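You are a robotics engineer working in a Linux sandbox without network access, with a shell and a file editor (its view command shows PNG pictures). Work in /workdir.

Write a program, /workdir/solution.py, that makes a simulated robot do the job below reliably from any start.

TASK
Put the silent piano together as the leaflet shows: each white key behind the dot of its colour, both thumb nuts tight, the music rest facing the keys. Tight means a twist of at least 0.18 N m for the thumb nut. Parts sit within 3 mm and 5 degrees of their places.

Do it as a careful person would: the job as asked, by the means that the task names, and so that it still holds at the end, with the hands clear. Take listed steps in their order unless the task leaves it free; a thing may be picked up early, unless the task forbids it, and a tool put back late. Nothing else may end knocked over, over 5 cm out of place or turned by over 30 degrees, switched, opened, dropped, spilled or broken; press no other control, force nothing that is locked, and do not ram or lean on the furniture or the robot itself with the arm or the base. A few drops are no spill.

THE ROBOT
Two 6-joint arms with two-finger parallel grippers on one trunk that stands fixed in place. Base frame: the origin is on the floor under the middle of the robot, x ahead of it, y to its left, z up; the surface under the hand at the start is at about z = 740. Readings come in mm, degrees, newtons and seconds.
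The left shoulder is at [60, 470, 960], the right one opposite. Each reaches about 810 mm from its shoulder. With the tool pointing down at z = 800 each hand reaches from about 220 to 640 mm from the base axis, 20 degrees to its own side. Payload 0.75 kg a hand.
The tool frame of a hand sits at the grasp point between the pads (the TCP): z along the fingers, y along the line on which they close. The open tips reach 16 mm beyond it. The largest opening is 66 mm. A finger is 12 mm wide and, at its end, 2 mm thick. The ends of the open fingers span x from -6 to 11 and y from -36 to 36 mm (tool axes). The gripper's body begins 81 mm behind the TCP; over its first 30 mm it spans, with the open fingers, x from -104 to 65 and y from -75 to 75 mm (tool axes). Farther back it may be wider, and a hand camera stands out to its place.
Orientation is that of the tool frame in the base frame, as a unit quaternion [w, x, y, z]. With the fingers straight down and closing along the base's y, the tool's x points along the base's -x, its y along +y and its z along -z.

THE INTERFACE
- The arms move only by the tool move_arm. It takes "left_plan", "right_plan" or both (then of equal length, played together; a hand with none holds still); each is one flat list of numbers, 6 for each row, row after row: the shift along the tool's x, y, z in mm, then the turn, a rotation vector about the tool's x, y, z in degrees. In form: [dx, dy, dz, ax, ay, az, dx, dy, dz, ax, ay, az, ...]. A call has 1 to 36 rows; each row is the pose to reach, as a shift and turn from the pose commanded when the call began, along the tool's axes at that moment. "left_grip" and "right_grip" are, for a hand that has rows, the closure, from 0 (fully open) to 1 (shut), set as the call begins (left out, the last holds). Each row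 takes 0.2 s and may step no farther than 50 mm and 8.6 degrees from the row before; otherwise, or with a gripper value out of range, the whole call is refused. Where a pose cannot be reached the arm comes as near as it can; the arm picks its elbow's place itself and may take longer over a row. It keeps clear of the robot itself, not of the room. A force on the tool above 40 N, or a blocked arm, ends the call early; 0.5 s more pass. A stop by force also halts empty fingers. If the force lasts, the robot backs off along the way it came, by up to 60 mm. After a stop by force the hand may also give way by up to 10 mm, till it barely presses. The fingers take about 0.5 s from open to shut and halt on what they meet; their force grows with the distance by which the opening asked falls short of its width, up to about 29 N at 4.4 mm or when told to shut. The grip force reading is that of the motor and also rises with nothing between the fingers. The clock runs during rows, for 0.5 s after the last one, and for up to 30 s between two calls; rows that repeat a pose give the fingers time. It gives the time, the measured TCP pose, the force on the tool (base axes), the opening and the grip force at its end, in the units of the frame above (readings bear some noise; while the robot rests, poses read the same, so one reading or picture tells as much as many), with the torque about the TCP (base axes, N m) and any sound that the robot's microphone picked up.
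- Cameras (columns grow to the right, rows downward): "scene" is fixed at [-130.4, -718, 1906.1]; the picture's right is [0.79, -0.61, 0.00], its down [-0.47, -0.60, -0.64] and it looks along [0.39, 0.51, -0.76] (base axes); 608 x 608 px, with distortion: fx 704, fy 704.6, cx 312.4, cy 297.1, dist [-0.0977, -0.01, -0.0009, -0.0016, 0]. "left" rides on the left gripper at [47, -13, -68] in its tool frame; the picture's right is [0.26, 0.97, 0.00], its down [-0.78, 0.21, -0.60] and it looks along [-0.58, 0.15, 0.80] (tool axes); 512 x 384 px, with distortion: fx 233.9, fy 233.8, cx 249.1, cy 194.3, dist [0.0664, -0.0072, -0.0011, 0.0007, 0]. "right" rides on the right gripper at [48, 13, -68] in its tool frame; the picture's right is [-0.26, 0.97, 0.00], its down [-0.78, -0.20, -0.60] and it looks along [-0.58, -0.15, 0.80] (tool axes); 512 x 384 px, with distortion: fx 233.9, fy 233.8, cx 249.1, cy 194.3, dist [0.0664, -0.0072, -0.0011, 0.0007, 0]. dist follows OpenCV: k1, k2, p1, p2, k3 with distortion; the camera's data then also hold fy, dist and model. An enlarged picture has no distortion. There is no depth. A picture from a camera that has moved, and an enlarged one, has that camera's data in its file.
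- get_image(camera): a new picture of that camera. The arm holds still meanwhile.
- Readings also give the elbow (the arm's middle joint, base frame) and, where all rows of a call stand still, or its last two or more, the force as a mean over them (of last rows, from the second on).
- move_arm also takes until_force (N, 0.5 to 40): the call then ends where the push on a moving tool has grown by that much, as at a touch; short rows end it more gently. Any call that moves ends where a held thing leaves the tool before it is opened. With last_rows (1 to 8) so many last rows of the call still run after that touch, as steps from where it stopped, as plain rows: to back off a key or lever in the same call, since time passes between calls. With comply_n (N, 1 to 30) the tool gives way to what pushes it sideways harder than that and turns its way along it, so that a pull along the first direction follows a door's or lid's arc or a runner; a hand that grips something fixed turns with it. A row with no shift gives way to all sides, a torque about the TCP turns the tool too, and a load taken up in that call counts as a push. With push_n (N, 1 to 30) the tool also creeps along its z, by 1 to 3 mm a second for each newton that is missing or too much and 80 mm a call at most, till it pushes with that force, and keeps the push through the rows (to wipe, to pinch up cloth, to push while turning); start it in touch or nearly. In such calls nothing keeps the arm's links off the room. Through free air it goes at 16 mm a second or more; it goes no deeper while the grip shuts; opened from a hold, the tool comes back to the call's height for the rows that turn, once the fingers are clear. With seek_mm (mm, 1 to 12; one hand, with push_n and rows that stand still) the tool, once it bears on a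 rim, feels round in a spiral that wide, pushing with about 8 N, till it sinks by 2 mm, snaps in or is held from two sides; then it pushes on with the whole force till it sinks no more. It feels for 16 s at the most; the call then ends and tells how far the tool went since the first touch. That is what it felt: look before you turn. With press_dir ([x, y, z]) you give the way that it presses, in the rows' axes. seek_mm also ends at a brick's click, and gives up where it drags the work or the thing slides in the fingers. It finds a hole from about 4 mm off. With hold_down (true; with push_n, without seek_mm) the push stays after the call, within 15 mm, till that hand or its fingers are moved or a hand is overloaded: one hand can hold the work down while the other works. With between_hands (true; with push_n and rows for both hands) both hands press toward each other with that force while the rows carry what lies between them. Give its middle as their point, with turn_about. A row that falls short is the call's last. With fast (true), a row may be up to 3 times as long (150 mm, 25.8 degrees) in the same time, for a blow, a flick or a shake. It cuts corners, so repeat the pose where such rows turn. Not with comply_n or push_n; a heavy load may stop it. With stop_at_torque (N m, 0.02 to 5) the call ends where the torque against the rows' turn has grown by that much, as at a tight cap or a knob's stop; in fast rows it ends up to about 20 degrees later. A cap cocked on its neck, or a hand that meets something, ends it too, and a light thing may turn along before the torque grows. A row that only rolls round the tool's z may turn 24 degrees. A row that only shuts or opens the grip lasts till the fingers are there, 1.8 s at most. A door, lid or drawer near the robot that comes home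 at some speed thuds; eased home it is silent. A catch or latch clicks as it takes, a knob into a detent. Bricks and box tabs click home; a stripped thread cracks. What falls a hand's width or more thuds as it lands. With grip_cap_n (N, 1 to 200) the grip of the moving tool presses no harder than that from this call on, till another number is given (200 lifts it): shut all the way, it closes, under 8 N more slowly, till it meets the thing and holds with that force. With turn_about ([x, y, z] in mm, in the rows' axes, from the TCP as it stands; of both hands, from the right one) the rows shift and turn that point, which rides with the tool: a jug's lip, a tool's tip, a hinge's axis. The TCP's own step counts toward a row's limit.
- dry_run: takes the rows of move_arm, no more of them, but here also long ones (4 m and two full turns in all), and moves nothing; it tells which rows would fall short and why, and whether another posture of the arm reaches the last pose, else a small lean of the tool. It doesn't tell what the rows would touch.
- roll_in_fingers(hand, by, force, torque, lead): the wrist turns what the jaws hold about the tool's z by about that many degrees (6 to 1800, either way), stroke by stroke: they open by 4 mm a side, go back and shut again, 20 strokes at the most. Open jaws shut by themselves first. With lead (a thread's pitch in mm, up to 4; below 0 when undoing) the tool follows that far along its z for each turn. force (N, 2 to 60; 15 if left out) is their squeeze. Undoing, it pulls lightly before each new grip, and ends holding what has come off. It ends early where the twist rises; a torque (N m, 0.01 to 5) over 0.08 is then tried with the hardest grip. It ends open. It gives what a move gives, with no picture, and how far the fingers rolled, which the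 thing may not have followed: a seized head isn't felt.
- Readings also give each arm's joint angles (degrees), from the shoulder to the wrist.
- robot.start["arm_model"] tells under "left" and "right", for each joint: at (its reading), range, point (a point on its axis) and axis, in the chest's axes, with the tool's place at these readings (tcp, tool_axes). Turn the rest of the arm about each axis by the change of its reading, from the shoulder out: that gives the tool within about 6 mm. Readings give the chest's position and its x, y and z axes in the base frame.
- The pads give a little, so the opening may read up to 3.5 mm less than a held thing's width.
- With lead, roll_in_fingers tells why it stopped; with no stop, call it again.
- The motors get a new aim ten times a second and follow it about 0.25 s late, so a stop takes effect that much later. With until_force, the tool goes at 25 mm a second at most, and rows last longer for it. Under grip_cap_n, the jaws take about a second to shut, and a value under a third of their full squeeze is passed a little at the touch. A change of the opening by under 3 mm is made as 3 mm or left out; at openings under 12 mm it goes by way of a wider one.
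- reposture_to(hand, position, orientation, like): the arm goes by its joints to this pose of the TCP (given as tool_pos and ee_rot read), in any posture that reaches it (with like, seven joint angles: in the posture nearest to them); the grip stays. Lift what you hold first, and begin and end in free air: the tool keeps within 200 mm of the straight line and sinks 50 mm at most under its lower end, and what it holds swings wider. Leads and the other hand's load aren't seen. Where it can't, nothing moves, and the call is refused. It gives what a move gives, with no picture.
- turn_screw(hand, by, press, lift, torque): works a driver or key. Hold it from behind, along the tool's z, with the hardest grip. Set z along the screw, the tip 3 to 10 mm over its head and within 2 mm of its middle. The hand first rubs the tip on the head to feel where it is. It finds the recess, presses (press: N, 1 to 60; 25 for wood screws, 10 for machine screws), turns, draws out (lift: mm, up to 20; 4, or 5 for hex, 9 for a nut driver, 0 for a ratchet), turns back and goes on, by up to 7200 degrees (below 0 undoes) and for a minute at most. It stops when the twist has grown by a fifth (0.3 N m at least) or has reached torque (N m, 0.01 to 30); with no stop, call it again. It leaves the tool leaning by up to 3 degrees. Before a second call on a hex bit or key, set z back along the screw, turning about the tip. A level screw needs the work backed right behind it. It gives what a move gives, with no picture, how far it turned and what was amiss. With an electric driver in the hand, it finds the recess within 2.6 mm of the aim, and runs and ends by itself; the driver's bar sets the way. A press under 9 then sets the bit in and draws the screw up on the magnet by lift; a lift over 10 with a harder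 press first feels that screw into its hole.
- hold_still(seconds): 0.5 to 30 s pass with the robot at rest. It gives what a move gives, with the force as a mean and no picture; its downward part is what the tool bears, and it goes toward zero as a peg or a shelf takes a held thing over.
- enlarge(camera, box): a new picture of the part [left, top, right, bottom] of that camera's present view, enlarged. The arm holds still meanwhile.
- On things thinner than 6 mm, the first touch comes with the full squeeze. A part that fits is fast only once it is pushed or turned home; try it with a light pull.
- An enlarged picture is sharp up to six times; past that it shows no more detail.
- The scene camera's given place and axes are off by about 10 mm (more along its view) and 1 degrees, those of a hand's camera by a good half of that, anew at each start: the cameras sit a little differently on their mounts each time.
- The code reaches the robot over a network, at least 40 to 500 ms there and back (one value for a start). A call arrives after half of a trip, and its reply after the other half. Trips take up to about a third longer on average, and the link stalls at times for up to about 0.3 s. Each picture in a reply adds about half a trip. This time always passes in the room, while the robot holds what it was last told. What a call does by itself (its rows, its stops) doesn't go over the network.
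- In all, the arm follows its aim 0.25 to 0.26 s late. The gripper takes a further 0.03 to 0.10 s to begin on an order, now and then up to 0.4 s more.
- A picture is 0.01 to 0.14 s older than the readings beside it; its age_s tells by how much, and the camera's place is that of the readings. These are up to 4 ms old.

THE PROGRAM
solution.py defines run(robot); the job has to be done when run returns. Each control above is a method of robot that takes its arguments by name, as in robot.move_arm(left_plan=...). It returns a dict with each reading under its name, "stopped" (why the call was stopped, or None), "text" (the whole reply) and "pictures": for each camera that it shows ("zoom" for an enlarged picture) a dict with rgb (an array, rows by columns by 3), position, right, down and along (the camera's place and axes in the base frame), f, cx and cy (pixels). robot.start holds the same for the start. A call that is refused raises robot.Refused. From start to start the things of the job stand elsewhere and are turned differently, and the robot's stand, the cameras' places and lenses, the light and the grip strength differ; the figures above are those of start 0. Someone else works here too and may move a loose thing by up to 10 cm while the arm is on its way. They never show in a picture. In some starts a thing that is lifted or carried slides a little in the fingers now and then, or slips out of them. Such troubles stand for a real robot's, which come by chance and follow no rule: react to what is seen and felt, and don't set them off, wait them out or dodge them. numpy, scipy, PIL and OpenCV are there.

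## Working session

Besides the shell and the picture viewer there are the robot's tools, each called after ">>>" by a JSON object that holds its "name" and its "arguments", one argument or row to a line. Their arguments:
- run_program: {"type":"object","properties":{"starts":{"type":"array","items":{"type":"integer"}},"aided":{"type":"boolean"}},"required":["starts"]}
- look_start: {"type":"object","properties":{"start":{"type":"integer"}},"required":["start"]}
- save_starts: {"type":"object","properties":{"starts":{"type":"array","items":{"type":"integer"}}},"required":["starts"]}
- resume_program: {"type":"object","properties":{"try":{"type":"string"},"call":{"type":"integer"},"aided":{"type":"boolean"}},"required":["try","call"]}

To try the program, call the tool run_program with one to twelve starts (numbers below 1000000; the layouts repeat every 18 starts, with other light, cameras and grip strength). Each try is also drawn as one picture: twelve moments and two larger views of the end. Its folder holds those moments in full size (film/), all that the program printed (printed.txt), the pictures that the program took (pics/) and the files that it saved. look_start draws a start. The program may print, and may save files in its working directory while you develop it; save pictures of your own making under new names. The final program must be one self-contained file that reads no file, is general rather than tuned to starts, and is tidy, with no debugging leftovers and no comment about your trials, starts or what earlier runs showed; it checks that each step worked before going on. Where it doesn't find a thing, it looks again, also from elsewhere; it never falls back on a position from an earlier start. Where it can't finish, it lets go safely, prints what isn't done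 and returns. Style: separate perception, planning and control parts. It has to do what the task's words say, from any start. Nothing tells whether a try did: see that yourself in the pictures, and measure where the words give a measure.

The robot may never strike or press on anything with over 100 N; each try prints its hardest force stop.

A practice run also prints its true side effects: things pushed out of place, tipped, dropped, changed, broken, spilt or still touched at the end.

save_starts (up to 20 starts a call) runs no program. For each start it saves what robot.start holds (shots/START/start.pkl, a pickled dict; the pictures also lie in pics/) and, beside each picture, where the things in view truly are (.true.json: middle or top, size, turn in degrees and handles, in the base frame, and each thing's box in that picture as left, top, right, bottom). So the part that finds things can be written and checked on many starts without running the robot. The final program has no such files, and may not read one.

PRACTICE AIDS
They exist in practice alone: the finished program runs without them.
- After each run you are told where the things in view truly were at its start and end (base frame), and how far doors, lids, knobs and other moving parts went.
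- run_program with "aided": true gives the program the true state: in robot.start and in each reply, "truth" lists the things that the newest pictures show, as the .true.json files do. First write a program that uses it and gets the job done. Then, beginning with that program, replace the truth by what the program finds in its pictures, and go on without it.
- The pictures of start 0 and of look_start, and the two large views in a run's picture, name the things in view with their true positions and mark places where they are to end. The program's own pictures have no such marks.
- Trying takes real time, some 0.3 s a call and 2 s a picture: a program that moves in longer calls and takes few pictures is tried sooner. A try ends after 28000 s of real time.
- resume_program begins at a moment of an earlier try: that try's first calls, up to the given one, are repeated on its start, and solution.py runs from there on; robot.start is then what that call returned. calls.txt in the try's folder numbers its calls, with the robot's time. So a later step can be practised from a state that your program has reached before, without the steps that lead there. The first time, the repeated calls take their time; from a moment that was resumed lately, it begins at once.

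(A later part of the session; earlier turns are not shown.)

View /workdir/runs/002_start1/pics/000_scene.png

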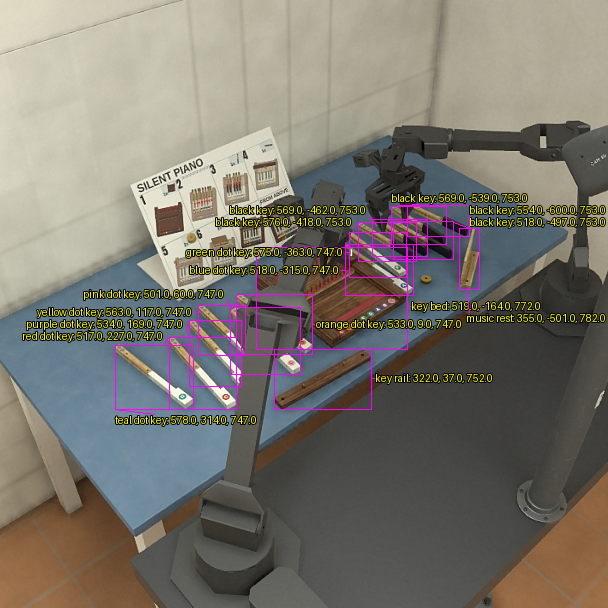

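```bash
cd /workdir; python3 -c "
import json,pickle
for s in range(18):
    th={}
    d=pickle.load(open(f'shots/{s}/start.pkl','rb'))
    print('START',s,'scene',d['pictures']['scene']['position'],d['pictures']['scene']['f'],'L',d['left_tool_pos'],'R',d['right_tool_pos'],d['chest position'], d['arm_model']['left']['point'][1], d['arm_model']['right']['point'][1])
    for c in ['scene','left','right']:
        for t in json.load(open(f'shots/{s}/pics/000_{c}.true.json'))['things']:
            th[(t['name'],tuple(t['centre']))]=t
    for k,t in sorted(th.items(),key=lambda kv:-kv[0][1][1]):
        print('   %-16s'%t['name'],t['centre'],t['size'],t['yaw'],t['tilt'], {a:b for a,b in t.items() if a not in('name','centre','size','yaw','tilt','box','foot_top_z')})
"
```

```text
START 0 scene [-130.4 -718.  1906.1] 704.0 L [334.9, 321.6, 1086.4] R [287.0, -24.8, 1038.5] [0.0, 0.1, 960.1] [60.0, 470.0, 0.0] [60.0, -470.0, 0.0]
   teal dot key     [488.0, 553.0, 747.0] [22.0, 245.0, 15.0] -123.0 0 {}
   red dot key      [433.0, 425.0, 747.0] [23.0, 245.0, 15.0] -89.0 0 {}
   key rail         [228.0, 420.0, 752.0] [244.0, 28.0, 24.0] 82.0 0 {}
   purple dot key   [459.0, 374.0, 747.0] [22.0, 245.0, 15.0] -89.0 0 {}
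   yellow dot key   [418.0, 327.0, 747.0] [22.0, 245.0, 15.0] -90.0 0 {}
   pink dot key     [469.0, 272.0, 747.0] [23.0, 245.0, 15.0] -86.0 0 {}
   orange dot key   [418.0, 217.0, 747.0] [22.0, 245.0, 15.0] -90.0 0 {}
   key bed          [433.0, 51.0, 772.0] [244.0, 280.0, 65.0] -84.0 0 {}
   blue dot key     [438.0, -119.0, 747.0] [22.0, 245.0, 15.0] -93.0 0 {}
   green dot key    [460.0, -166.0, 747.0] [22.0, 245.0, 15.0] -90.0 0 {}
   black key        [450.0, -223.0, 753.0] [12.0, 196.0, 26.0] -89.0 0 {}
   black key        [537.0, -269.0, 753.0] [12.0, 196.0, 26.0] -90.0 0 {}
   music rest       [284.0, -289.0, 782.0] [144.0, 28.0, 85.0] -117.0 0 {}
   black key        [459.0, -314.0, 753.0] [12.0, 196.0, 26.0] -93.0 0 {}
   black key        [442.0, -347.0, 753.0] [12.0, 196.0, 26.0] -90.0 0 {}
   black key        [472.0, -431.0, 753.0] [12.0, 196.0, 26.0] -108.0 0 {}
START 1 scene [-471.6  789.1 1972.4] 747.4 L [347.1, 58.8, 1029.0] R [397.9, -231.1, 1005.0] [0.0, 0.1, 960.1] [60.0, 470.0, 0.0] [60.0, -470.0, 0.0]
   teal dot key     [578.0, 314.0, 747.0] [22.0, 245.0, 15.0] -84.0 0 {}
   red dot key      [517.0, 227.0, 747.0] [23.0, 245.0, 15.0] -94.0 0 {}
   purple dot key   [534.0, 169.0, 747.0] [22.0, 245.0, 15.0] -94.0 0 {}
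   yellow dot key   [563.0, 117.0, 747.0] [22.0, 245.0, 15.0] -92.0 0 {}
   pink dot key     [501.0, 60.0, 747.0] [23.0, 245.0, 15.0] -93.0 0 {}
   key rail         [322.0, 37.0, 752.0] [244.0, 28.0, 24.0] -95.0 0 {}
   orange dot key   [533.0, 9.0, 747.0] [22.0, 245.0, 15.0] -87.0 0 {}
   key bed          [519.0, -164.0, 772.0] [244.0, 280.0, 65.0] -91.0 0 {}
   blue dot key     [518.0, -315.0, 747.0] [22.0, 245.0, 15.0] -90.0 0 {}
   green dot key    [575.0, -363.0, 747.0] [22.0, 245.0, 15.0] -95.0 0 {}
   black key        [576.0, -418.0, 753.0] [12.0, 196.0, 26.0] -87.0 0 {}
   black key        [569.0, -462.0, 753.0] [12.0, 196.0, 26.0] -91.0 0 {}
   black key        [518.0, -497.0, 753.0] [12.0, 196.0, 26.0] -87.0 0 {}
   music rest       [355.0, -501.0, 782.0] [144.0, 28.0, 85.0] -60.0 0 {}
   black key        [569.0, -539.0, 753.0] [12.0, 196.0, 26.0] -92.0 0 {}
   black key        [554.0, -600.0, 753.0] [12.0, 196.0, 26.0] -82.0 0 {}
START 2 scene [ 135.6  805.2 1543.6] 530.7 L [259.3, 128.1, 1087.3] R [335.7, -105.8, 1025.1] [0.1, -0.1, 959.9] [60.0, 470.0, 0.0] [60.0, -470.0, 0.0]
   teal dot key     [445.0, 540.0, 747.0] [22.0, 245.0, 15.0] 96.0 0 {}
   red dot key      [554.0, 399.0, 747.0] [23.0, 245.0, 15.0] -101.0 0 {}
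   purple dot key   [509.0, 330.0, 747.0] [22.0, 245.0, 15.0] -90.0 0 {}
   key rail         [340.0, 302.0, 752.0] [244.0, 28.0, 24.0] -93.0 0 {}
   yellow dot key   [516.0, 285.0, 747.0] [22.0, 245.0, 15.0] -89.0 0 {}
   pink dot key     [629.0, 230.0, 747.0] [23.0, 245.0, 15.0] -89.0 0 {}
   orange dot key   [575.0, 179.0, 747.0] [22.0, 245.0, 15.0] -92.0 0 {}
   key bed          [487.0, 10.0, 772.0] [244.0, 280.0, 65.0] -89.0 0 {}
   blue dot key     [532.0, -150.0, 747.0] [22.0, 245.0, 15.0] -93.0 0 {}
   green dot key    [515.0, -229.0, 747.0] [22.0, 245.0, 15.0] -87.0 0 {}
   black key        [542.0, -268.0, 753.0] [12.0, 196.0, 26.0] -90.0 0 {}
   black key        [543.0, -312.0, 753.0] [12.0, 196.0, 26.0] -90.0 0 {}
   music rest       [334.0, -342.0, 782.0] [144.0, 28.0, 85.0] -81.0 0 {}
   black key        [543.0, -349.0, 753.0] [12.0, 196.0, 26.0] -95.0 0 {}
   black key        [487.0, -402.0, 753.0] [12.0, 196.0, 26.0] -96.0 0 {}
   black key        [578.0, -469.0, 753.0] [12.0, 196.0, 26.0] -96.0 0 {}
START 3 scene [-127.2  573.8 1977.4] 681.2 L [371.9, 188.8, 989.0] R [391.1, -141.8, 957.9] [-0.0, -0.1, 960.1] [60.0, 470.0, 0.0] [60.0, -470.0, 0.0]
   teal dot key     [541.0, 385.0, 747.0] [22.0, 245.0, 15.0] -97.0 0 {}
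   red dot key      [433.0, 327.0, 747.0] [23.0, 245.0, 15.0] -88.0 0 {}
   purple dot key   [417.0, 281.0, 747.0] [22.0, 245.0, 15.0] -90.0 0 {}
   yellow dot key   [430.0, 236.0, 747.0] [22.0, 245.0, 15.0] -91.0 0 {}
   key rail         [241.0, 233.0, 752.0] [244.0, 28.0, 24.0] -94.0 0 {}
   pink dot key     [426.0, 179.0, 747.0] [23.0, 245.0, 15.0] -90.0 0 {}
   orange dot key   [408.0, 136.0, 747.0] [22.0, 245.0, 15.0] -90.0 0 {}
   key bed          [365.0, -41.0, 772.0] [244.0, 280.0, 65.0] -86.0 0 {}
   blue dot key     [427.0, -222.0, 747.0] [22.0, 245.0, 15.0] -91.0 0 {}
   green dot key    [435.0, -276.0, 747.0] [22.0, 245.0, 15.0] -88.0 0 {}
   black key        [379.0, -326.0, 753.0] [12.0, 196.0, 26.0] -89.0 0 {}
   black key        [445.0, -373.0, 753.0] [12.0, 196.0, 26.0] -89.0 0 {}
   black key        [422.0, -405.0, 753.0] [12.0, 196.0, 26.0] -88.0 0 {}
   black key        [455.0, -446.0, 753.0] [12.0, 196.0, 26.0] -91.0 0 {}
   music rest       [258.0, -447.0, 782.0] [144.0, 28.0, 85.0] -75.0 0 {}
   black key        [567.0, -491.0, 753.0] [12.0, 196.0, 26.0] -94.0 0 {}
START 4 scene [  -8.6 -733.9 1598. ] 497.7 L [280.9, 66.4, 1053.5] R [367.8, -290.7, 1009.8] [0.1, 0.1, 960.0] [60.0, 470.0, 0.0] [60.0, -470.0, 0.0]
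   teal dot key     [591.0, 333.0, 747.0] [22.0, 245.0, 15.0] 79.0 0 {}
   red dot key      [528.0, 262.0, 747.0] [23.0, 245.0, 15.0] -90.0 0 {}
   key rail         [349.0, 197.0, 752.0] [244.0, 28.0, 24.0] -95.0 0 {}
   purple dot key   [518.0, 181.0, 747.0] [22.0, 245.0, 15.0] -90.0 0 {}
   yellow dot key   [513.0, 137.0, 747.0] [22.0, 245.0, 15.0] -93.0 0 {}
   pink dot key     [535.0, 71.0, 747.0] [23.0, 245.0, 15.0] -95.0 0 {}
   orange dot key   [518.0, 17.0, 747.0] [22.0, 245.0, 15.0] -90.0 0 {}
   key bed          [512.0, -149.0, 772.0] [244.0, 280.0, 65.0] -86.0 0 {}
   blue dot key     [518.0, -315.0, 747.0] [22.0, 245.0, 15.0] -90.0 0 {}
   green dot key    [492.0, -364.0, 747.0] [22.0, 245.0, 15.0] -87.0 0 {}
   black key        [528.0, -423.0, 753.0] [12.0, 196.0, 26.0] -95.0 0 {}
   black key        [498.0, -469.0, 753.0] [12.0, 196.0, 26.0] -91.0 0 {}
   black key        [532.0, -508.0, 753.0] [12.0, 196.0, 26.0] -91.0 0 {}
   black key        [537.0, -551.0, 753.0] [12.0, 196.0, 26.0] -92.0 0 {}
   music rest       [374.0, -576.0, 782.0] [144.0, 28.0, 85.0] -72.0 0 {}
   black key        [622.0, -624.0, 753.0] [12.0, 196.0, 26.0] -66.0 0 {}
START 5 scene [ 310.2  663.7 1554.3] 509.2 L [282.4, 59.5, 1083.4] R [376.5, -179.5, 990.6] [-0.0, -0.0, 960.1] [60.0, 470.0, 0.0] [60.0, -470.0, 0.0]
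   teal dot key     [677.0, 339.0, 747.0] [22.0, 245.0, 15.0] -97.0 0 {}
   key rail         [342.0, 290.0, 752.0] [244.0, 28.0, 24.0] 79.0 0 {}
   red dot key      [523.0, 276.0, 747.0] [23.0, 245.0, 15.0] -89.0 0 {}
   purple dot key   [518.0, 231.0, 747.0] [22.0, 245.0, 15.0] -90.0 0 {}
   yellow dot key   [543.0, 175.0, 747.0] [22.0, 245.0, 15.0] -86.0 0 {}
   pink dot key     [450.0, 120.0, 747.0] [23.0, 245.0, 15.0] -86.0 0 {}
   orange dot key   [518.0, 67.0, 747.0] [22.0, 245.0, 15.0] -90.0 0 {}
   key bed          [495.0, -91.0, 772.0] [244.0, 280.0, 65.0] -93.0 0 {}
   blue dot key     [503.0, -250.0, 747.0] [22.0, 245.0, 15.0] -90.0 0 {}
   green dot key    [558.0, -320.0, 747.0] [22.0, 245.0, 15.0] -91.0 0 {}
   black key        [605.0, -375.0, 753.0] [12.0, 196.0, 26.0] -93.0 0 {}
   black key        [573.0, -411.0, 753.0] [12.0, 196.0, 26.0] -92.0 0 {}
   music rest       [333.0, -448.0, 782.0] [144.0, 28.0, 85.0] -95.0 0 {}
   black key        [561.0, -463.0, 753.0] [12.0, 196.0, 26.0] -89.0 0 {}
   black key        [566.0, -494.0, 753.0] [12.0, 196.0, 26.0] -90.0 0 {}
   black key        [505.0, -561.0, 753.0] [12.0, 196.0, 26.0] -108.0 0 {}
START 6 scene [ 163.6 -533.8 1691.2] 541.0 L [426.3, 366.8, 1050.7] R [282.4, -58.8, 1054.7] [0.2, 0.0, 960.0] [60.0, 470.0, 0.0] [60.0, -470.0, 0.0]
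   teal dot key     [413.0, 525.0, 747.0] [22.0, 245.0, 15.0] -99.0 0 {}
   key rail         [255.0, 476.0, 752.0] [244.0, 28.0, 24.0] 90.0 0 {}
   red dot key      [439.0, 434.0, 747.0] [23.0, 245.0, 15.0] -88.0 0 {}
   purple dot key   [412.0, 378.0, 747.0] [22.0, 245.0, 15.0] -87.0 0 {}
   yellow dot key   [475.0, 322.0, 747.0] [22.0, 245.0, 15.0] 92.0 0 {}
   pink dot key     [391.0, 266.0, 747.0] [23.0, 245.0, 15.0] -85.0 0 {}
   orange dot key   [418.0, 217.0, 747.0] [22.0, 245.0, 15.0] -90.0 0 {}
   key bed          [361.0, 49.0, 772.0] [244.0, 280.0, 65.0] 85.0 0 {}
   blue dot key     [436.0, -131.0, 747.0] [22.0, 245.0, 15.0] -87.0 0 {}
   green dot key    [396.0, -179.0, 747.0] [22.0, 245.0, 15.0] -91.0 0 {}
   black key        [447.0, -215.0, 753.0] [12.0, 196.0, 26.0] -89.0 0 {}
   black key        [444.0, -260.0, 753.0] [12.0, 196.0, 26.0] -97.0 0 {}
   black key        [435.0, -308.0, 753.0] [12.0, 196.0, 26.0] -95.0 0 {}
   music rest       [220.0, -331.0, 782.0] [144.0, 28.0, 85.0] -87.0 0 {}
   black key        [419.0, -349.0, 753.0] [12.0, 196.0, 26.0] -91.0 0 {}
   black key        [447.0, -407.0, 753.0] [12.0, 196.0, 26.0] -77.0 0 {}
START 7 scene [ 214.1 1159.8 1824.9] 659.2 L [389.0, 246.5, 1023.9] R [348.1, -53.2, 978.9] [-0.0, 0.1, 960.0] [60.0, 470.0, 0.0] [60.0, -470.0, 0.0]
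   teal dot key     [484.0, 579.0, 747.0] [22.0, 245.0, 15.0] 145.0 0 {}
   red dot key      [453.0, 428.0, 747.0] [23.0, 245.0, 15.0] -92.0 0 {}
   purple dot key   [524.0, 372.0, 747.0] [22.0, 245.0, 15.0] -85.0 0 {}
   yellow dot key   [534.0, 310.0, 747.0] [22.0, 245.0, 15.0] -94.0 0 {}
   pink dot key     [569.0, 259.0, 747.0] [23.0, 245.0, 15.0] -89.0 0 {}
   key rail         [353.0, 219.0, 752.0] [244.0, 28.0, 24.0] -89.0 0 {}
   orange dot key   [507.0, 213.0, 747.0] [22.0, 245.0, 15.0] -90.0 0 {}
   key bed          [533.0, 51.0, 772.0] [244.0, 280.0, 65.0] -87.0 0 {}
   blue dot key     [567.0, -119.0, 747.0] [22.0, 245.0, 15.0] -89.0 0 {}
   green dot key    [518.0, -175.0, 747.0] [22.0, 245.0, 15.0] -90.0 0 {}
   black key        [543.0, -227.0, 753.0] [12.0, 196.0, 26.0] -93.0 0 {}
   black key        [583.0, -268.0, 753.0] [12.0, 196.0, 26.0] -91.0 0 {}
   music rest       [395.0, -277.0, 782.0] [144.0, 28.0, 85.0] -80.0 0 {}
   black key        [565.0, -306.0, 753.0] [12.0, 196.0, 26.0] -86.0 0 {}
   black key        [542.0, -347.0, 753.0] [12.0, 196.0, 26.0] -90.0 0 {}
   black key        [572.0, -415.0, 753.0] [12.0, 196.0, 26.0] -101.0 0 {}
START 8 scene [ -55.6 -819.4 1989.2] 644.2 L [341.6, 89.1, 1036.2] R [299.0, -189.3, 1086.6] [0.1, -0.1, 960.1] [60.0, 470.0, 0.0] [60.0, -470.0, 0.0]
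   teal dot key     [453.0, 436.0, 747.0] [22.0, 245.0, 15.0] 47.0 0 {}
   red dot key      [547.0, 294.0, 747.0] [23.0, 245.0, 15.0] -86.0 0 {}
   purple dot key   [504.0, 237.0, 747.0] [22.0, 245.0, 15.0] -89.0 0 {}
   key rail         [264.0, 235.0, 752.0] [244.0, 28.0, 24.0] -90.0 0 {}
   yellow dot key   [460.0, 184.0, 747.0] [22.0, 245.0, 15.0] -91.0 0 {}
   pink dot key     [469.0, 125.0, 747.0] [23.0, 245.0, 15.0] -86.0 0 {}
   orange dot key   [484.0, 66.0, 747.0] [22.0, 245.0, 15.0] -87.0 0 {}
   key bed          [462.0, -92.0, 772.0] [244.0, 280.0, 65.0] -91.0 0 {}
   blue dot key     [475.0, -253.0, 747.0] [22.0, 245.0, 15.0] -85.0 0 {}
   green dot key    [492.0, -324.0, 747.0] [22.0, 245.0, 15.0] -92.0 0 {}
   black key        [495.0, -373.0, 753.0] [12.0, 196.0, 26.0] -96.0 0 {}
   black key        [503.0, -417.0, 753.0] [12.0, 196.0, 26.0] -92.0 0 {}
   black key        [507.0, -452.0, 753.0] [12.0, 196.0, 26.0] -92.0 0 {}
   black key        [522.0, -489.0, 753.0] [12.0, 196.0, 26.0] -88.0 0 {}
   music rest       [305.0, -514.0, 782.0] [144.0, 28.0, 85.0] -108.0 0 {}
   black key        [564.0, -575.0, 753.0] [12.0, 196.0, 26.0] -97.0 0 {}
START 9 scene [-197.6 -737.3 1871.2] 646.3 L [344.6, 72.1, 1022.8] R [360.8, -209.9, 1052.0] [-0.0, -0.2, 960.0] [60.0, 470.0, 0.0] [60.0, -470.0, 0.0]
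   teal dot key     [509.0, 325.0, 747.0] [22.0, 245.0, 15.0] -67.0 0 {}
   red dot key      [514.0, 240.0, 747.0] [23.0, 245.0, 15.0] -90.0 0 {}
   key rail         [343.0, 198.0, 752.0] [244.0, 28.0, 24.0] -86.0 0 {}
   purple dot key   [563.0, 169.0, 747.0] [22.0, 245.0, 15.0] -90.0 0 {}
   yellow dot key   [517.0, 128.0, 747.0] [22.0, 245.0, 15.0] -90.0 0 {}
   pink dot key     [560.0, 86.0, 747.0] [23.0, 245.0, 15.0] -89.0 0 {}
   orange dot key   [444.0, 32.0, 747.0] [22.0, 245.0, 15.0] -84.0 0 {}
   key bed          [532.0, -149.0, 772.0] [244.0, 280.0, 65.0] -87.0 0 {}
   blue dot key     [602.0, -324.0, 747.0] [22.0, 245.0, 15.0] -95.0 0 {}
   green dot key    [509.0, -380.0, 747.0] [22.0, 245.0, 15.0] -93.0 0 {}
   black key        [552.0, -424.0, 753.0] [12.0, 196.0, 26.0] -92.0 0 {}
   black key        [536.0, -464.0, 753.0] [12.0, 196.0, 26.0] -90.0 0 {}
   music rest       [355.0, -489.0, 782.0] [144.0, 28.0, 85.0] -95.0 0 {}
   black key        [531.0, -513.0, 753.0] [12.0, 196.0, 26.0] -87.0 0 {}
   black key        [519.0, -561.0, 753.0] [12.0, 196.0, 26.0] -90.0 0 {}
   black key        [446.0, -613.0, 753.0] [12.0, 196.0, 26.0] -98.0 0 {}
START 10 scene [ 206.3 -805.7 1558. ] 516.4 L [328.6, 128.5, 1009.7] R [321.9, -144.3, 1033.6] [0.1, -0.3, 960.0] [60.0, 470.0, 0.0] [60.0, -470.0, 0.0]
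   teal dot key     [443.0, 439.0, 747.0] [22.0, 245.0, 15.0] 129.0 0 {}
   red dot key      [447.0, 284.0, 747.0] [23.0, 245.0, 15.0] -93.0 0 {}
   key rail         [224.0, 247.0, 752.0] [244.0, 28.0, 24.0] -89.0 0 {}
   purple dot key   [418.0, 231.0, 747.0] [22.0, 245.0, 15.0] -90.0 0 {}
   yellow dot key   [445.0, 182.0, 747.0] [22.0, 245.0, 15.0] -93.0 0 {}
   pink dot key     [491.0, 124.0, 747.0] [23.0, 245.0, 15.0] -94.0 0 {}
   orange dot key   [400.0, 68.0, 747.0] [22.0, 245.0, 15.0] -93.0 0 {}
   key bed          [402.0, -89.0, 772.0] [244.0, 280.0, 65.0] -89.0 0 {}
   blue dot key     [480.0, -253.0, 747.0] [22.0, 245.0, 15.0] -87.0 0 {}
   green dot key    [450.0, -324.0, 747.0] [22.0, 245.0, 15.0] -94.0 0 {}
   black key        [478.0, -369.0, 753.0] [12.0, 196.0, 26.0] -89.0 0 {}
   black key        [474.0, -411.0, 753.0] [12.0, 196.0, 26.0] -90.0 0 {}
   black key        [474.0, -453.0, 753.0] [12.0, 196.0, 26.0] -95.0 0 {}
   music rest       [273.0, -464.0, 782.0] [144.0, 28.0, 85.0] -109.0 0 {}
   black key        [443.0, -507.0, 753.0] [12.0, 196.0, 26.0] -90.0 0 {}
   black key        [439.0, -555.0, 753.0] [12.0, 196.0, 26.0] -99.0 0 {}
START 11 scene [ 219.7 -613.6 1732.2] 513.3 L [276.3, 84.5, 1078.0] R [383.4, -161.6, 981.7] [0.0, -0.0, 960.0] [60.0, 470.0, 0.0] [60.0, -470.0, 0.0]
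   teal dot key     [329.0, 439.0, 747.0] [22.0, 245.0, 15.0] -95.0 0 {}
   red dot key      [436.0, 325.0, 747.0] [23.0, 245.0, 15.0] -93.0 0 {}
   purple dot key   [418.0, 281.0, 747.0] [22.0, 245.0, 15.0] -90.0 0 {}
   key rail         [248.0, 238.0, 752.0] [244.0, 28.0, 24.0] -96.0 0 {}
   yellow dot key   [435.0, 231.0, 747.0] [22.0, 245.0, 15.0] -90.0 0 {}
   pink dot key     [431.0, 159.0, 747.0] [23.0, 245.0, 15.0] -92.0 0 {}
   orange dot key   [427.0, 90.0, 747.0] [22.0, 245.0, 15.0] 88.0 0 {}
   key bed          [361.0, -64.0, 772.0] [244.0, 280.0, 65.0] -90.0 0 {}
   blue dot key     [418.0, -215.0, 747.0] [22.0, 245.0, 15.0] -90.0 0 {}
   green dot key    [457.0, -259.0, 747.0] [22.0, 245.0, 15.0] 90.0 0 {}
   black key        [432.0, -296.0, 753.0] [12.0, 196.0, 26.0] -92.0 0 {}
   black key        [427.0, -349.0, 753.0] [12.0, 196.0, 26.0] -102.0 0 {}
   black key        [492.0, -404.0, 753.0] [12.0, 196.0, 26.0] -90.0 0 {}
   music rest       [259.0, -443.0, 782.0] [144.0, 28.0, 85.0] -100.0 0 {}
   black key        [422.0, -455.0, 753.0] [12.0, 196.0, 26.0] -88.0 0 {}
   black key        [415.0, -541.0, 753.0] [12.0, 196.0, 26.0] -84.0 0 {}
START 12 scene [ 110.   763.6 1973.8] 689.3 L [313.3, 163.6, 1062.3] R [374.1, -183.5, 980.1] [-0.1, -0.1, 960.1] [60.0, 470.0, 0.0] [60.0, -470.0, 0.0]
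   key rail         [676.0, 478.0, 752.0] [244.0, 28.0, 24.0] -177.0 0 {}
   teal dot key     [443.0, 422.0, 747.0] [22.0, 245.0, 15.0] -90.0 0 {}
   red dot key      [536.0, 326.0, 747.0] [23.0, 245.0, 15.0] -87.0 0 {}
   purple dot key   [517.0, 281.0, 747.0] [22.0, 245.0, 15.0] -90.0 0 {}
   yellow dot key   [524.0, 242.0, 747.0] [22.0, 245.0, 15.0] -89.0 0 {}
   pink dot key     [578.0, 171.0, 747.0] [23.0, 245.0, 15.0] 91.0 0 {}
   orange dot key   [479.0, 120.0, 747.0] [22.0, 245.0, 15.0] -87.0 0 {}
   key bed          [502.0, -49.0, 772.0] [244.0, 280.0, 65.0] -84.0 0 {}
   blue dot key     [518.0, -215.0, 747.0] [22.0, 245.0, 15.0] -90.0 0 {}
   green dot key    [494.0, -273.0, 747.0] [22.0, 245.0, 15.0] -84.0 0 {}
   black key        [528.0, -326.0, 753.0] [12.0, 196.0, 26.0] -91.0 0 {}
   black key        [580.0, -363.0, 753.0] [12.0, 196.0, 26.0] -92.0 0 {}
   black key        [577.0, -408.0, 753.0] [12.0, 196.0, 26.0] -87.0 0 {}
   music rest       [368.0, -429.0, 782.0] [144.0, 28.0, 85.0] -117.0 0 {}
   black key        [535.0, -453.0, 753.0] [12.0, 196.0, 26.0] -94.0 0 {}
   black key        [499.0, -538.0, 753.0] [12.0, 196.0, 26.0] -95.0 0 {}
START 13 scene [ 240.9 -726.  1649.2] 508.2 L [281.7, 63.9, 1084.6] R [318.8, -151.4, 1046.3] [0.0, -0.1, 960.1] [60.0, 470.0, 0.0] [60.0, -470.0, 0.0]
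   teal dot key     [590.0, 385.0, 747.0] [22.0, 245.0, 15.0] -72.0 0 {}
   red dot key      [518.0, 275.0, 747.0] [23.0, 245.0, 15.0] -90.0 0 {}
   key rail         [336.0, 250.0, 752.0] [244.0, 28.0, 24.0] -81.0 0 {}
   purple dot key   [527.0, 231.0, 747.0] [22.0, 245.0, 15.0] -92.0 0 {}
   yellow dot key   [580.0, 170.0, 747.0] [22.0, 245.0, 15.0] -85.0 0 {}
   pink dot key     [518.0, 120.0, 747.0] [23.0, 245.0, 15.0] -90.0 0 {}
   orange dot key   [521.0, 78.0, 747.0] [22.0, 245.0, 15.0] -91.0 0 {}
   key bed          [450.0, -96.0, 772.0] [244.0, 280.0, 65.0] -87.0 0 {}
   blue dot key     [506.0, -264.0, 747.0] [22.0, 245.0, 15.0] -95.0 0 {}
   green dot key    [491.0, -322.0, 747.0] [22.0, 245.0, 15.0] -95.0 0 {}
   black key        [502.0, -367.0, 753.0] [12.0, 196.0, 26.0] -90.0 0 {}
   black key        [581.0, -404.0, 753.0] [12.0, 196.0, 26.0] -94.0 0 {}
   black key        [524.0, -451.0, 753.0] [12.0, 196.0, 26.0] -98.0 0 {}
   music rest       [369.0, -503.0, 782.0] [144.0, 28.0, 85.0] -100.0 0 {}
   black key        [518.0, -506.0, 753.0] [12.0, 196.0, 26.0] -92.0 0 {}
   black key        [554.0, -571.0, 753.0] [12.0, 196.0, 26.0] -88.0 0 {}
START 14 scene [-508.5 1070.5 1856.7] 747.4 L [334.2, 112.8, 1012.4] R [344.1, -235.7, 1016.0] [-0.0, -0.1, 960.0] [60.0, 470.0, 0.0] [60.0, -470.0, 0.0]
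   teal dot key     [484.0, 410.0, 747.0] [22.0, 245.0, 15.0] 72.0 0 {}
   red dot key      [468.0, 292.0, 747.0] [23.0, 245.0, 15.0] -79.0 0 {}
   purple dot key   [467.0, 231.0, 747.0] [22.0, 245.0, 15.0] -90.0 0 {}
   key rail         [297.0, 223.0, 752.0] [244.0, 28.0, 24.0] -95.0 0 {}
   yellow dot key   [461.0, 177.0, 747.0] [22.0, 245.0, 15.0] -87.0 0 {}
   pink dot key     [468.0, 128.0, 747.0] [23.0, 245.0, 15.0] -90.0 0 {}
   orange dot key   [475.0, 82.0, 747.0] [22.0, 245.0, 15.0] -92.0 0 {}
   key bed          [425.0, -101.0, 772.0] [244.0, 280.0, 65.0] -85.0 0 {}
   blue dot key     [468.0, -265.0, 747.0] [22.0, 245.0, 15.0] -90.0 0 {}
   green dot key    [480.0, -316.0, 747.0] [22.0, 245.0, 15.0] -96.0 0 {}
   black key        [520.0, -371.0, 753.0] [12.0, 196.0, 26.0] -85.0 0 {}
   black key        [503.0, -424.0, 753.0] [12.0, 196.0, 26.0] -91.0 0 {}
   black key        [498.0, -456.0, 753.0] [12.0, 196.0, 26.0] -88.0 0 {}
   black key        [509.0, -488.0, 753.0] [12.0, 196.0, 26.0] -90.0 0 {}
   music rest       [320.0, -522.0, 782.0] [144.0, 28.0, 85.0] -78.0 0 {}
   black key        [513.0, -558.0, 753.0] [12.0, 196.0, 26.0] -90.0 0 {}
START 15 scene [-203.2  438.5 1923.8] 654.4 L [337.6, 101.7, 1009.9] R [423.7, -263.4, 1004.3] [-0.2, 0.0, 960.0] [60.0, 470.0, 0.0] [60.0, -470.0, 0.0]
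   teal dot key     [583.0, 343.0, 747.0] [22.0, 245.0, 15.0] 89.0 0 {}
   red dot key      [461.0, 278.0, 747.0] [23.0, 245.0, 15.0] -88.0 0 {}
   purple dot key   [464.0, 230.0, 747.0] [22.0, 245.0, 15.0] -89.0 0 {}
   yellow dot key   [527.0, 167.0, 747.0] [22.0, 245.0, 15.0] -94.0 0 {}
   pink dot key     [474.0, 113.0, 747.0] [23.0, 245.0, 15.0] -87.0 0 {}
   key rail         [272.0, 106.0, 752.0] [244.0, 28.0, 24.0] -85.0 0 {}
   orange dot key   [468.0, 67.0, 747.0] [22.0, 245.0, 15.0] -90.0 0 {}
   key bed          [457.0, -91.0, 772.0] [244.0, 280.0, 65.0] -91.0 0 {}
   blue dot key     [479.0, -264.0, 747.0] [22.0, 245.0, 15.0] -85.0 0 {}
   green dot key    [463.0, -322.0, 747.0] [22.0, 245.0, 15.0] -91.0 0 {}
   black key        [488.0, -374.0, 753.0] [12.0, 196.0, 26.0] -91.0 0 {}
   black key        [496.0, -422.0, 753.0] [12.0, 196.0, 26.0] -91.0 0 {}
   black key        [505.0, -459.0, 753.0] [12.0, 196.0, 26.0] -95.0 0 {}
   music rest       [354.0, -490.0, 782.0] [144.0, 28.0, 85.0] -85.0 0 {}
   black key        [536.0, -511.0, 753.0] [12.0, 196.0, 26.0] -91.0 0 {}
   black key        [512.0, -583.0, 753.0] [12.0, 196.0, 26.0] -89.0 0 {}
START 16 scene [ 141.1  425.4 1775.5] 507.6 L [349.0, 44.8, 956.4] R [358.1, -213.9, 1029.6] [-0.0, -0.1, 959.8] [60.0, 470.0, 0.0] [60.0, -470.0, 0.0]
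   teal dot key     [474.0, 395.0, 747.0] [22.0, 245.0, 15.0] 150.0 0 {}
   red dot key      [517.0, 225.0, 747.0] [23.0, 245.0, 15.0] -90.0 0 {}
   purple dot key   [517.0, 181.0, 747.0] [22.0, 245.0, 15.0] -90.0 0 {}
   yellow dot key   [518.0, 140.0, 747.0] [22.0, 245.0, 15.0] -92.0 0 {}
   key rail         [341.0, 124.0, 752.0] [244.0, 28.0, 24.0] -95.0 0 {}
   pink dot key     [516.0, 75.0, 747.0] [23.0, 245.0, 15.0] -87.0 0 {}
   orange dot key   [521.0, 30.0, 747.0] [22.0, 245.0, 15.0] -90.0 0 {}
   key bed          [512.0, -153.0, 772.0] [244.0, 280.0, 65.0] -85.0 0 {}
   blue dot key     [518.0, -315.0, 747.0] [22.0, 245.0, 15.0] -90.0 0 {}
   green dot key    [560.0, -374.0, 747.0] [22.0, 245.0, 15.0] -94.0 0 {}
   black key        [542.0, -418.0, 753.0] [12.0, 196.0, 26.0] -90.0 0 {}
   black key        [539.0, -471.0, 753.0] [12.0, 196.0, 26.0] -88.0 0 {}
   black key        [519.0, -511.0, 753.0] [12.0, 196.0, 26.0] -90.0 0 {}
   music rest       [331.0, -543.0, 782.0] [144.0, 28.0, 85.0] -89.0 0 {}
   black key        [673.0, -551.0, 753.0] [12.0, 196.0, 26.0] -93.0 0 {}
   black key        [499.0, -629.0, 753.0] [12.0, 196.0, 26.0] -79.0 0 {}
START 17 scene [ 133.4  483.9 1749.9] 567.8 L [315.8, 158.8, 1045.1] R [274.3, -89.9, 1053.1] [0.0, -0.1, 960.0] [60.0, 470.0, 0.0] [60.0, -470.0, 0.0]
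   teal dot key     [605.0, 461.0, 747.0] [22.0, 245.0, 15.0] 140.0 0 {}
   red dot key      [518.0, 325.0, 747.0] [23.0, 245.0, 15.0] -90.0 0 {}
   purple dot key   [587.0, 281.0, 747.0] [22.0, 245.0, 15.0] -89.0 0 {}
   key rail         [338.0, 229.0, 752.0] [244.0, 28.0, 24.0] 85.0 0 {}
   yellow dot key   [580.0, 226.0, 747.0] [22.0, 245.0, 15.0] -86.0 0 {}
   pink dot key     [517.0, 173.0, 747.0] [23.0, 245.0, 15.0] -91.0 0 {}
   orange dot key   [541.0, 129.0, 747.0] [22.0, 245.0, 15.0] -92.0 0 {}
   key bed          [534.0, -53.0, 772.0] [244.0, 280.0, 65.0] -88.0 0 {}
   blue dot key     [520.0, -214.0, 747.0] [22.0, 245.0, 15.0] -90.0 0 {}
   green dot key    [545.0, -271.0, 747.0] [22.0, 245.0, 15.0] -92.0 0 {}
   black key        [521.0, -312.0, 753.0] [12.0, 196.0, 26.0] -88.0 0 {}
   black key        [587.0, -362.0, 753.0] [12.0, 196.0, 26.0] -85.0 0 {}
   black key        [561.0, -405.0, 753.0] [12.0, 196.0, 26.0] -88.0 0 {}
   black key        [521.0, -447.0, 753.0] [12.0, 196.0, 26.0] -84.0 0 {}
   music rest       [344.0, -452.0, 782.0] [144.0, 28.0, 85.0] -115.0 0 {}
   black key        [553.0, -531.0, 753.0] [12.0, 196.0, 26.0] -97.0 0 {}
```

```bash
cd /workdir; mkdir -p tmp; python3 -c "
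import cv2,numpy as np
for g in range(3):
    ims=[cv2.imread(f'shots/{s}/pics/000_scene.png') for s in range(g*6,g*6+6)]
    for i,im in enumerate(ims): cv2.putText(im,str(g*6+i),(10,30),0,1,(0,0,255),2)
    cv2.imwrite(f'tmp/sc{g}.png',np.vstack([np.hstack(ims[:3]),np.hstack(ims[3:])]))
"
```

```text
(no output)
```

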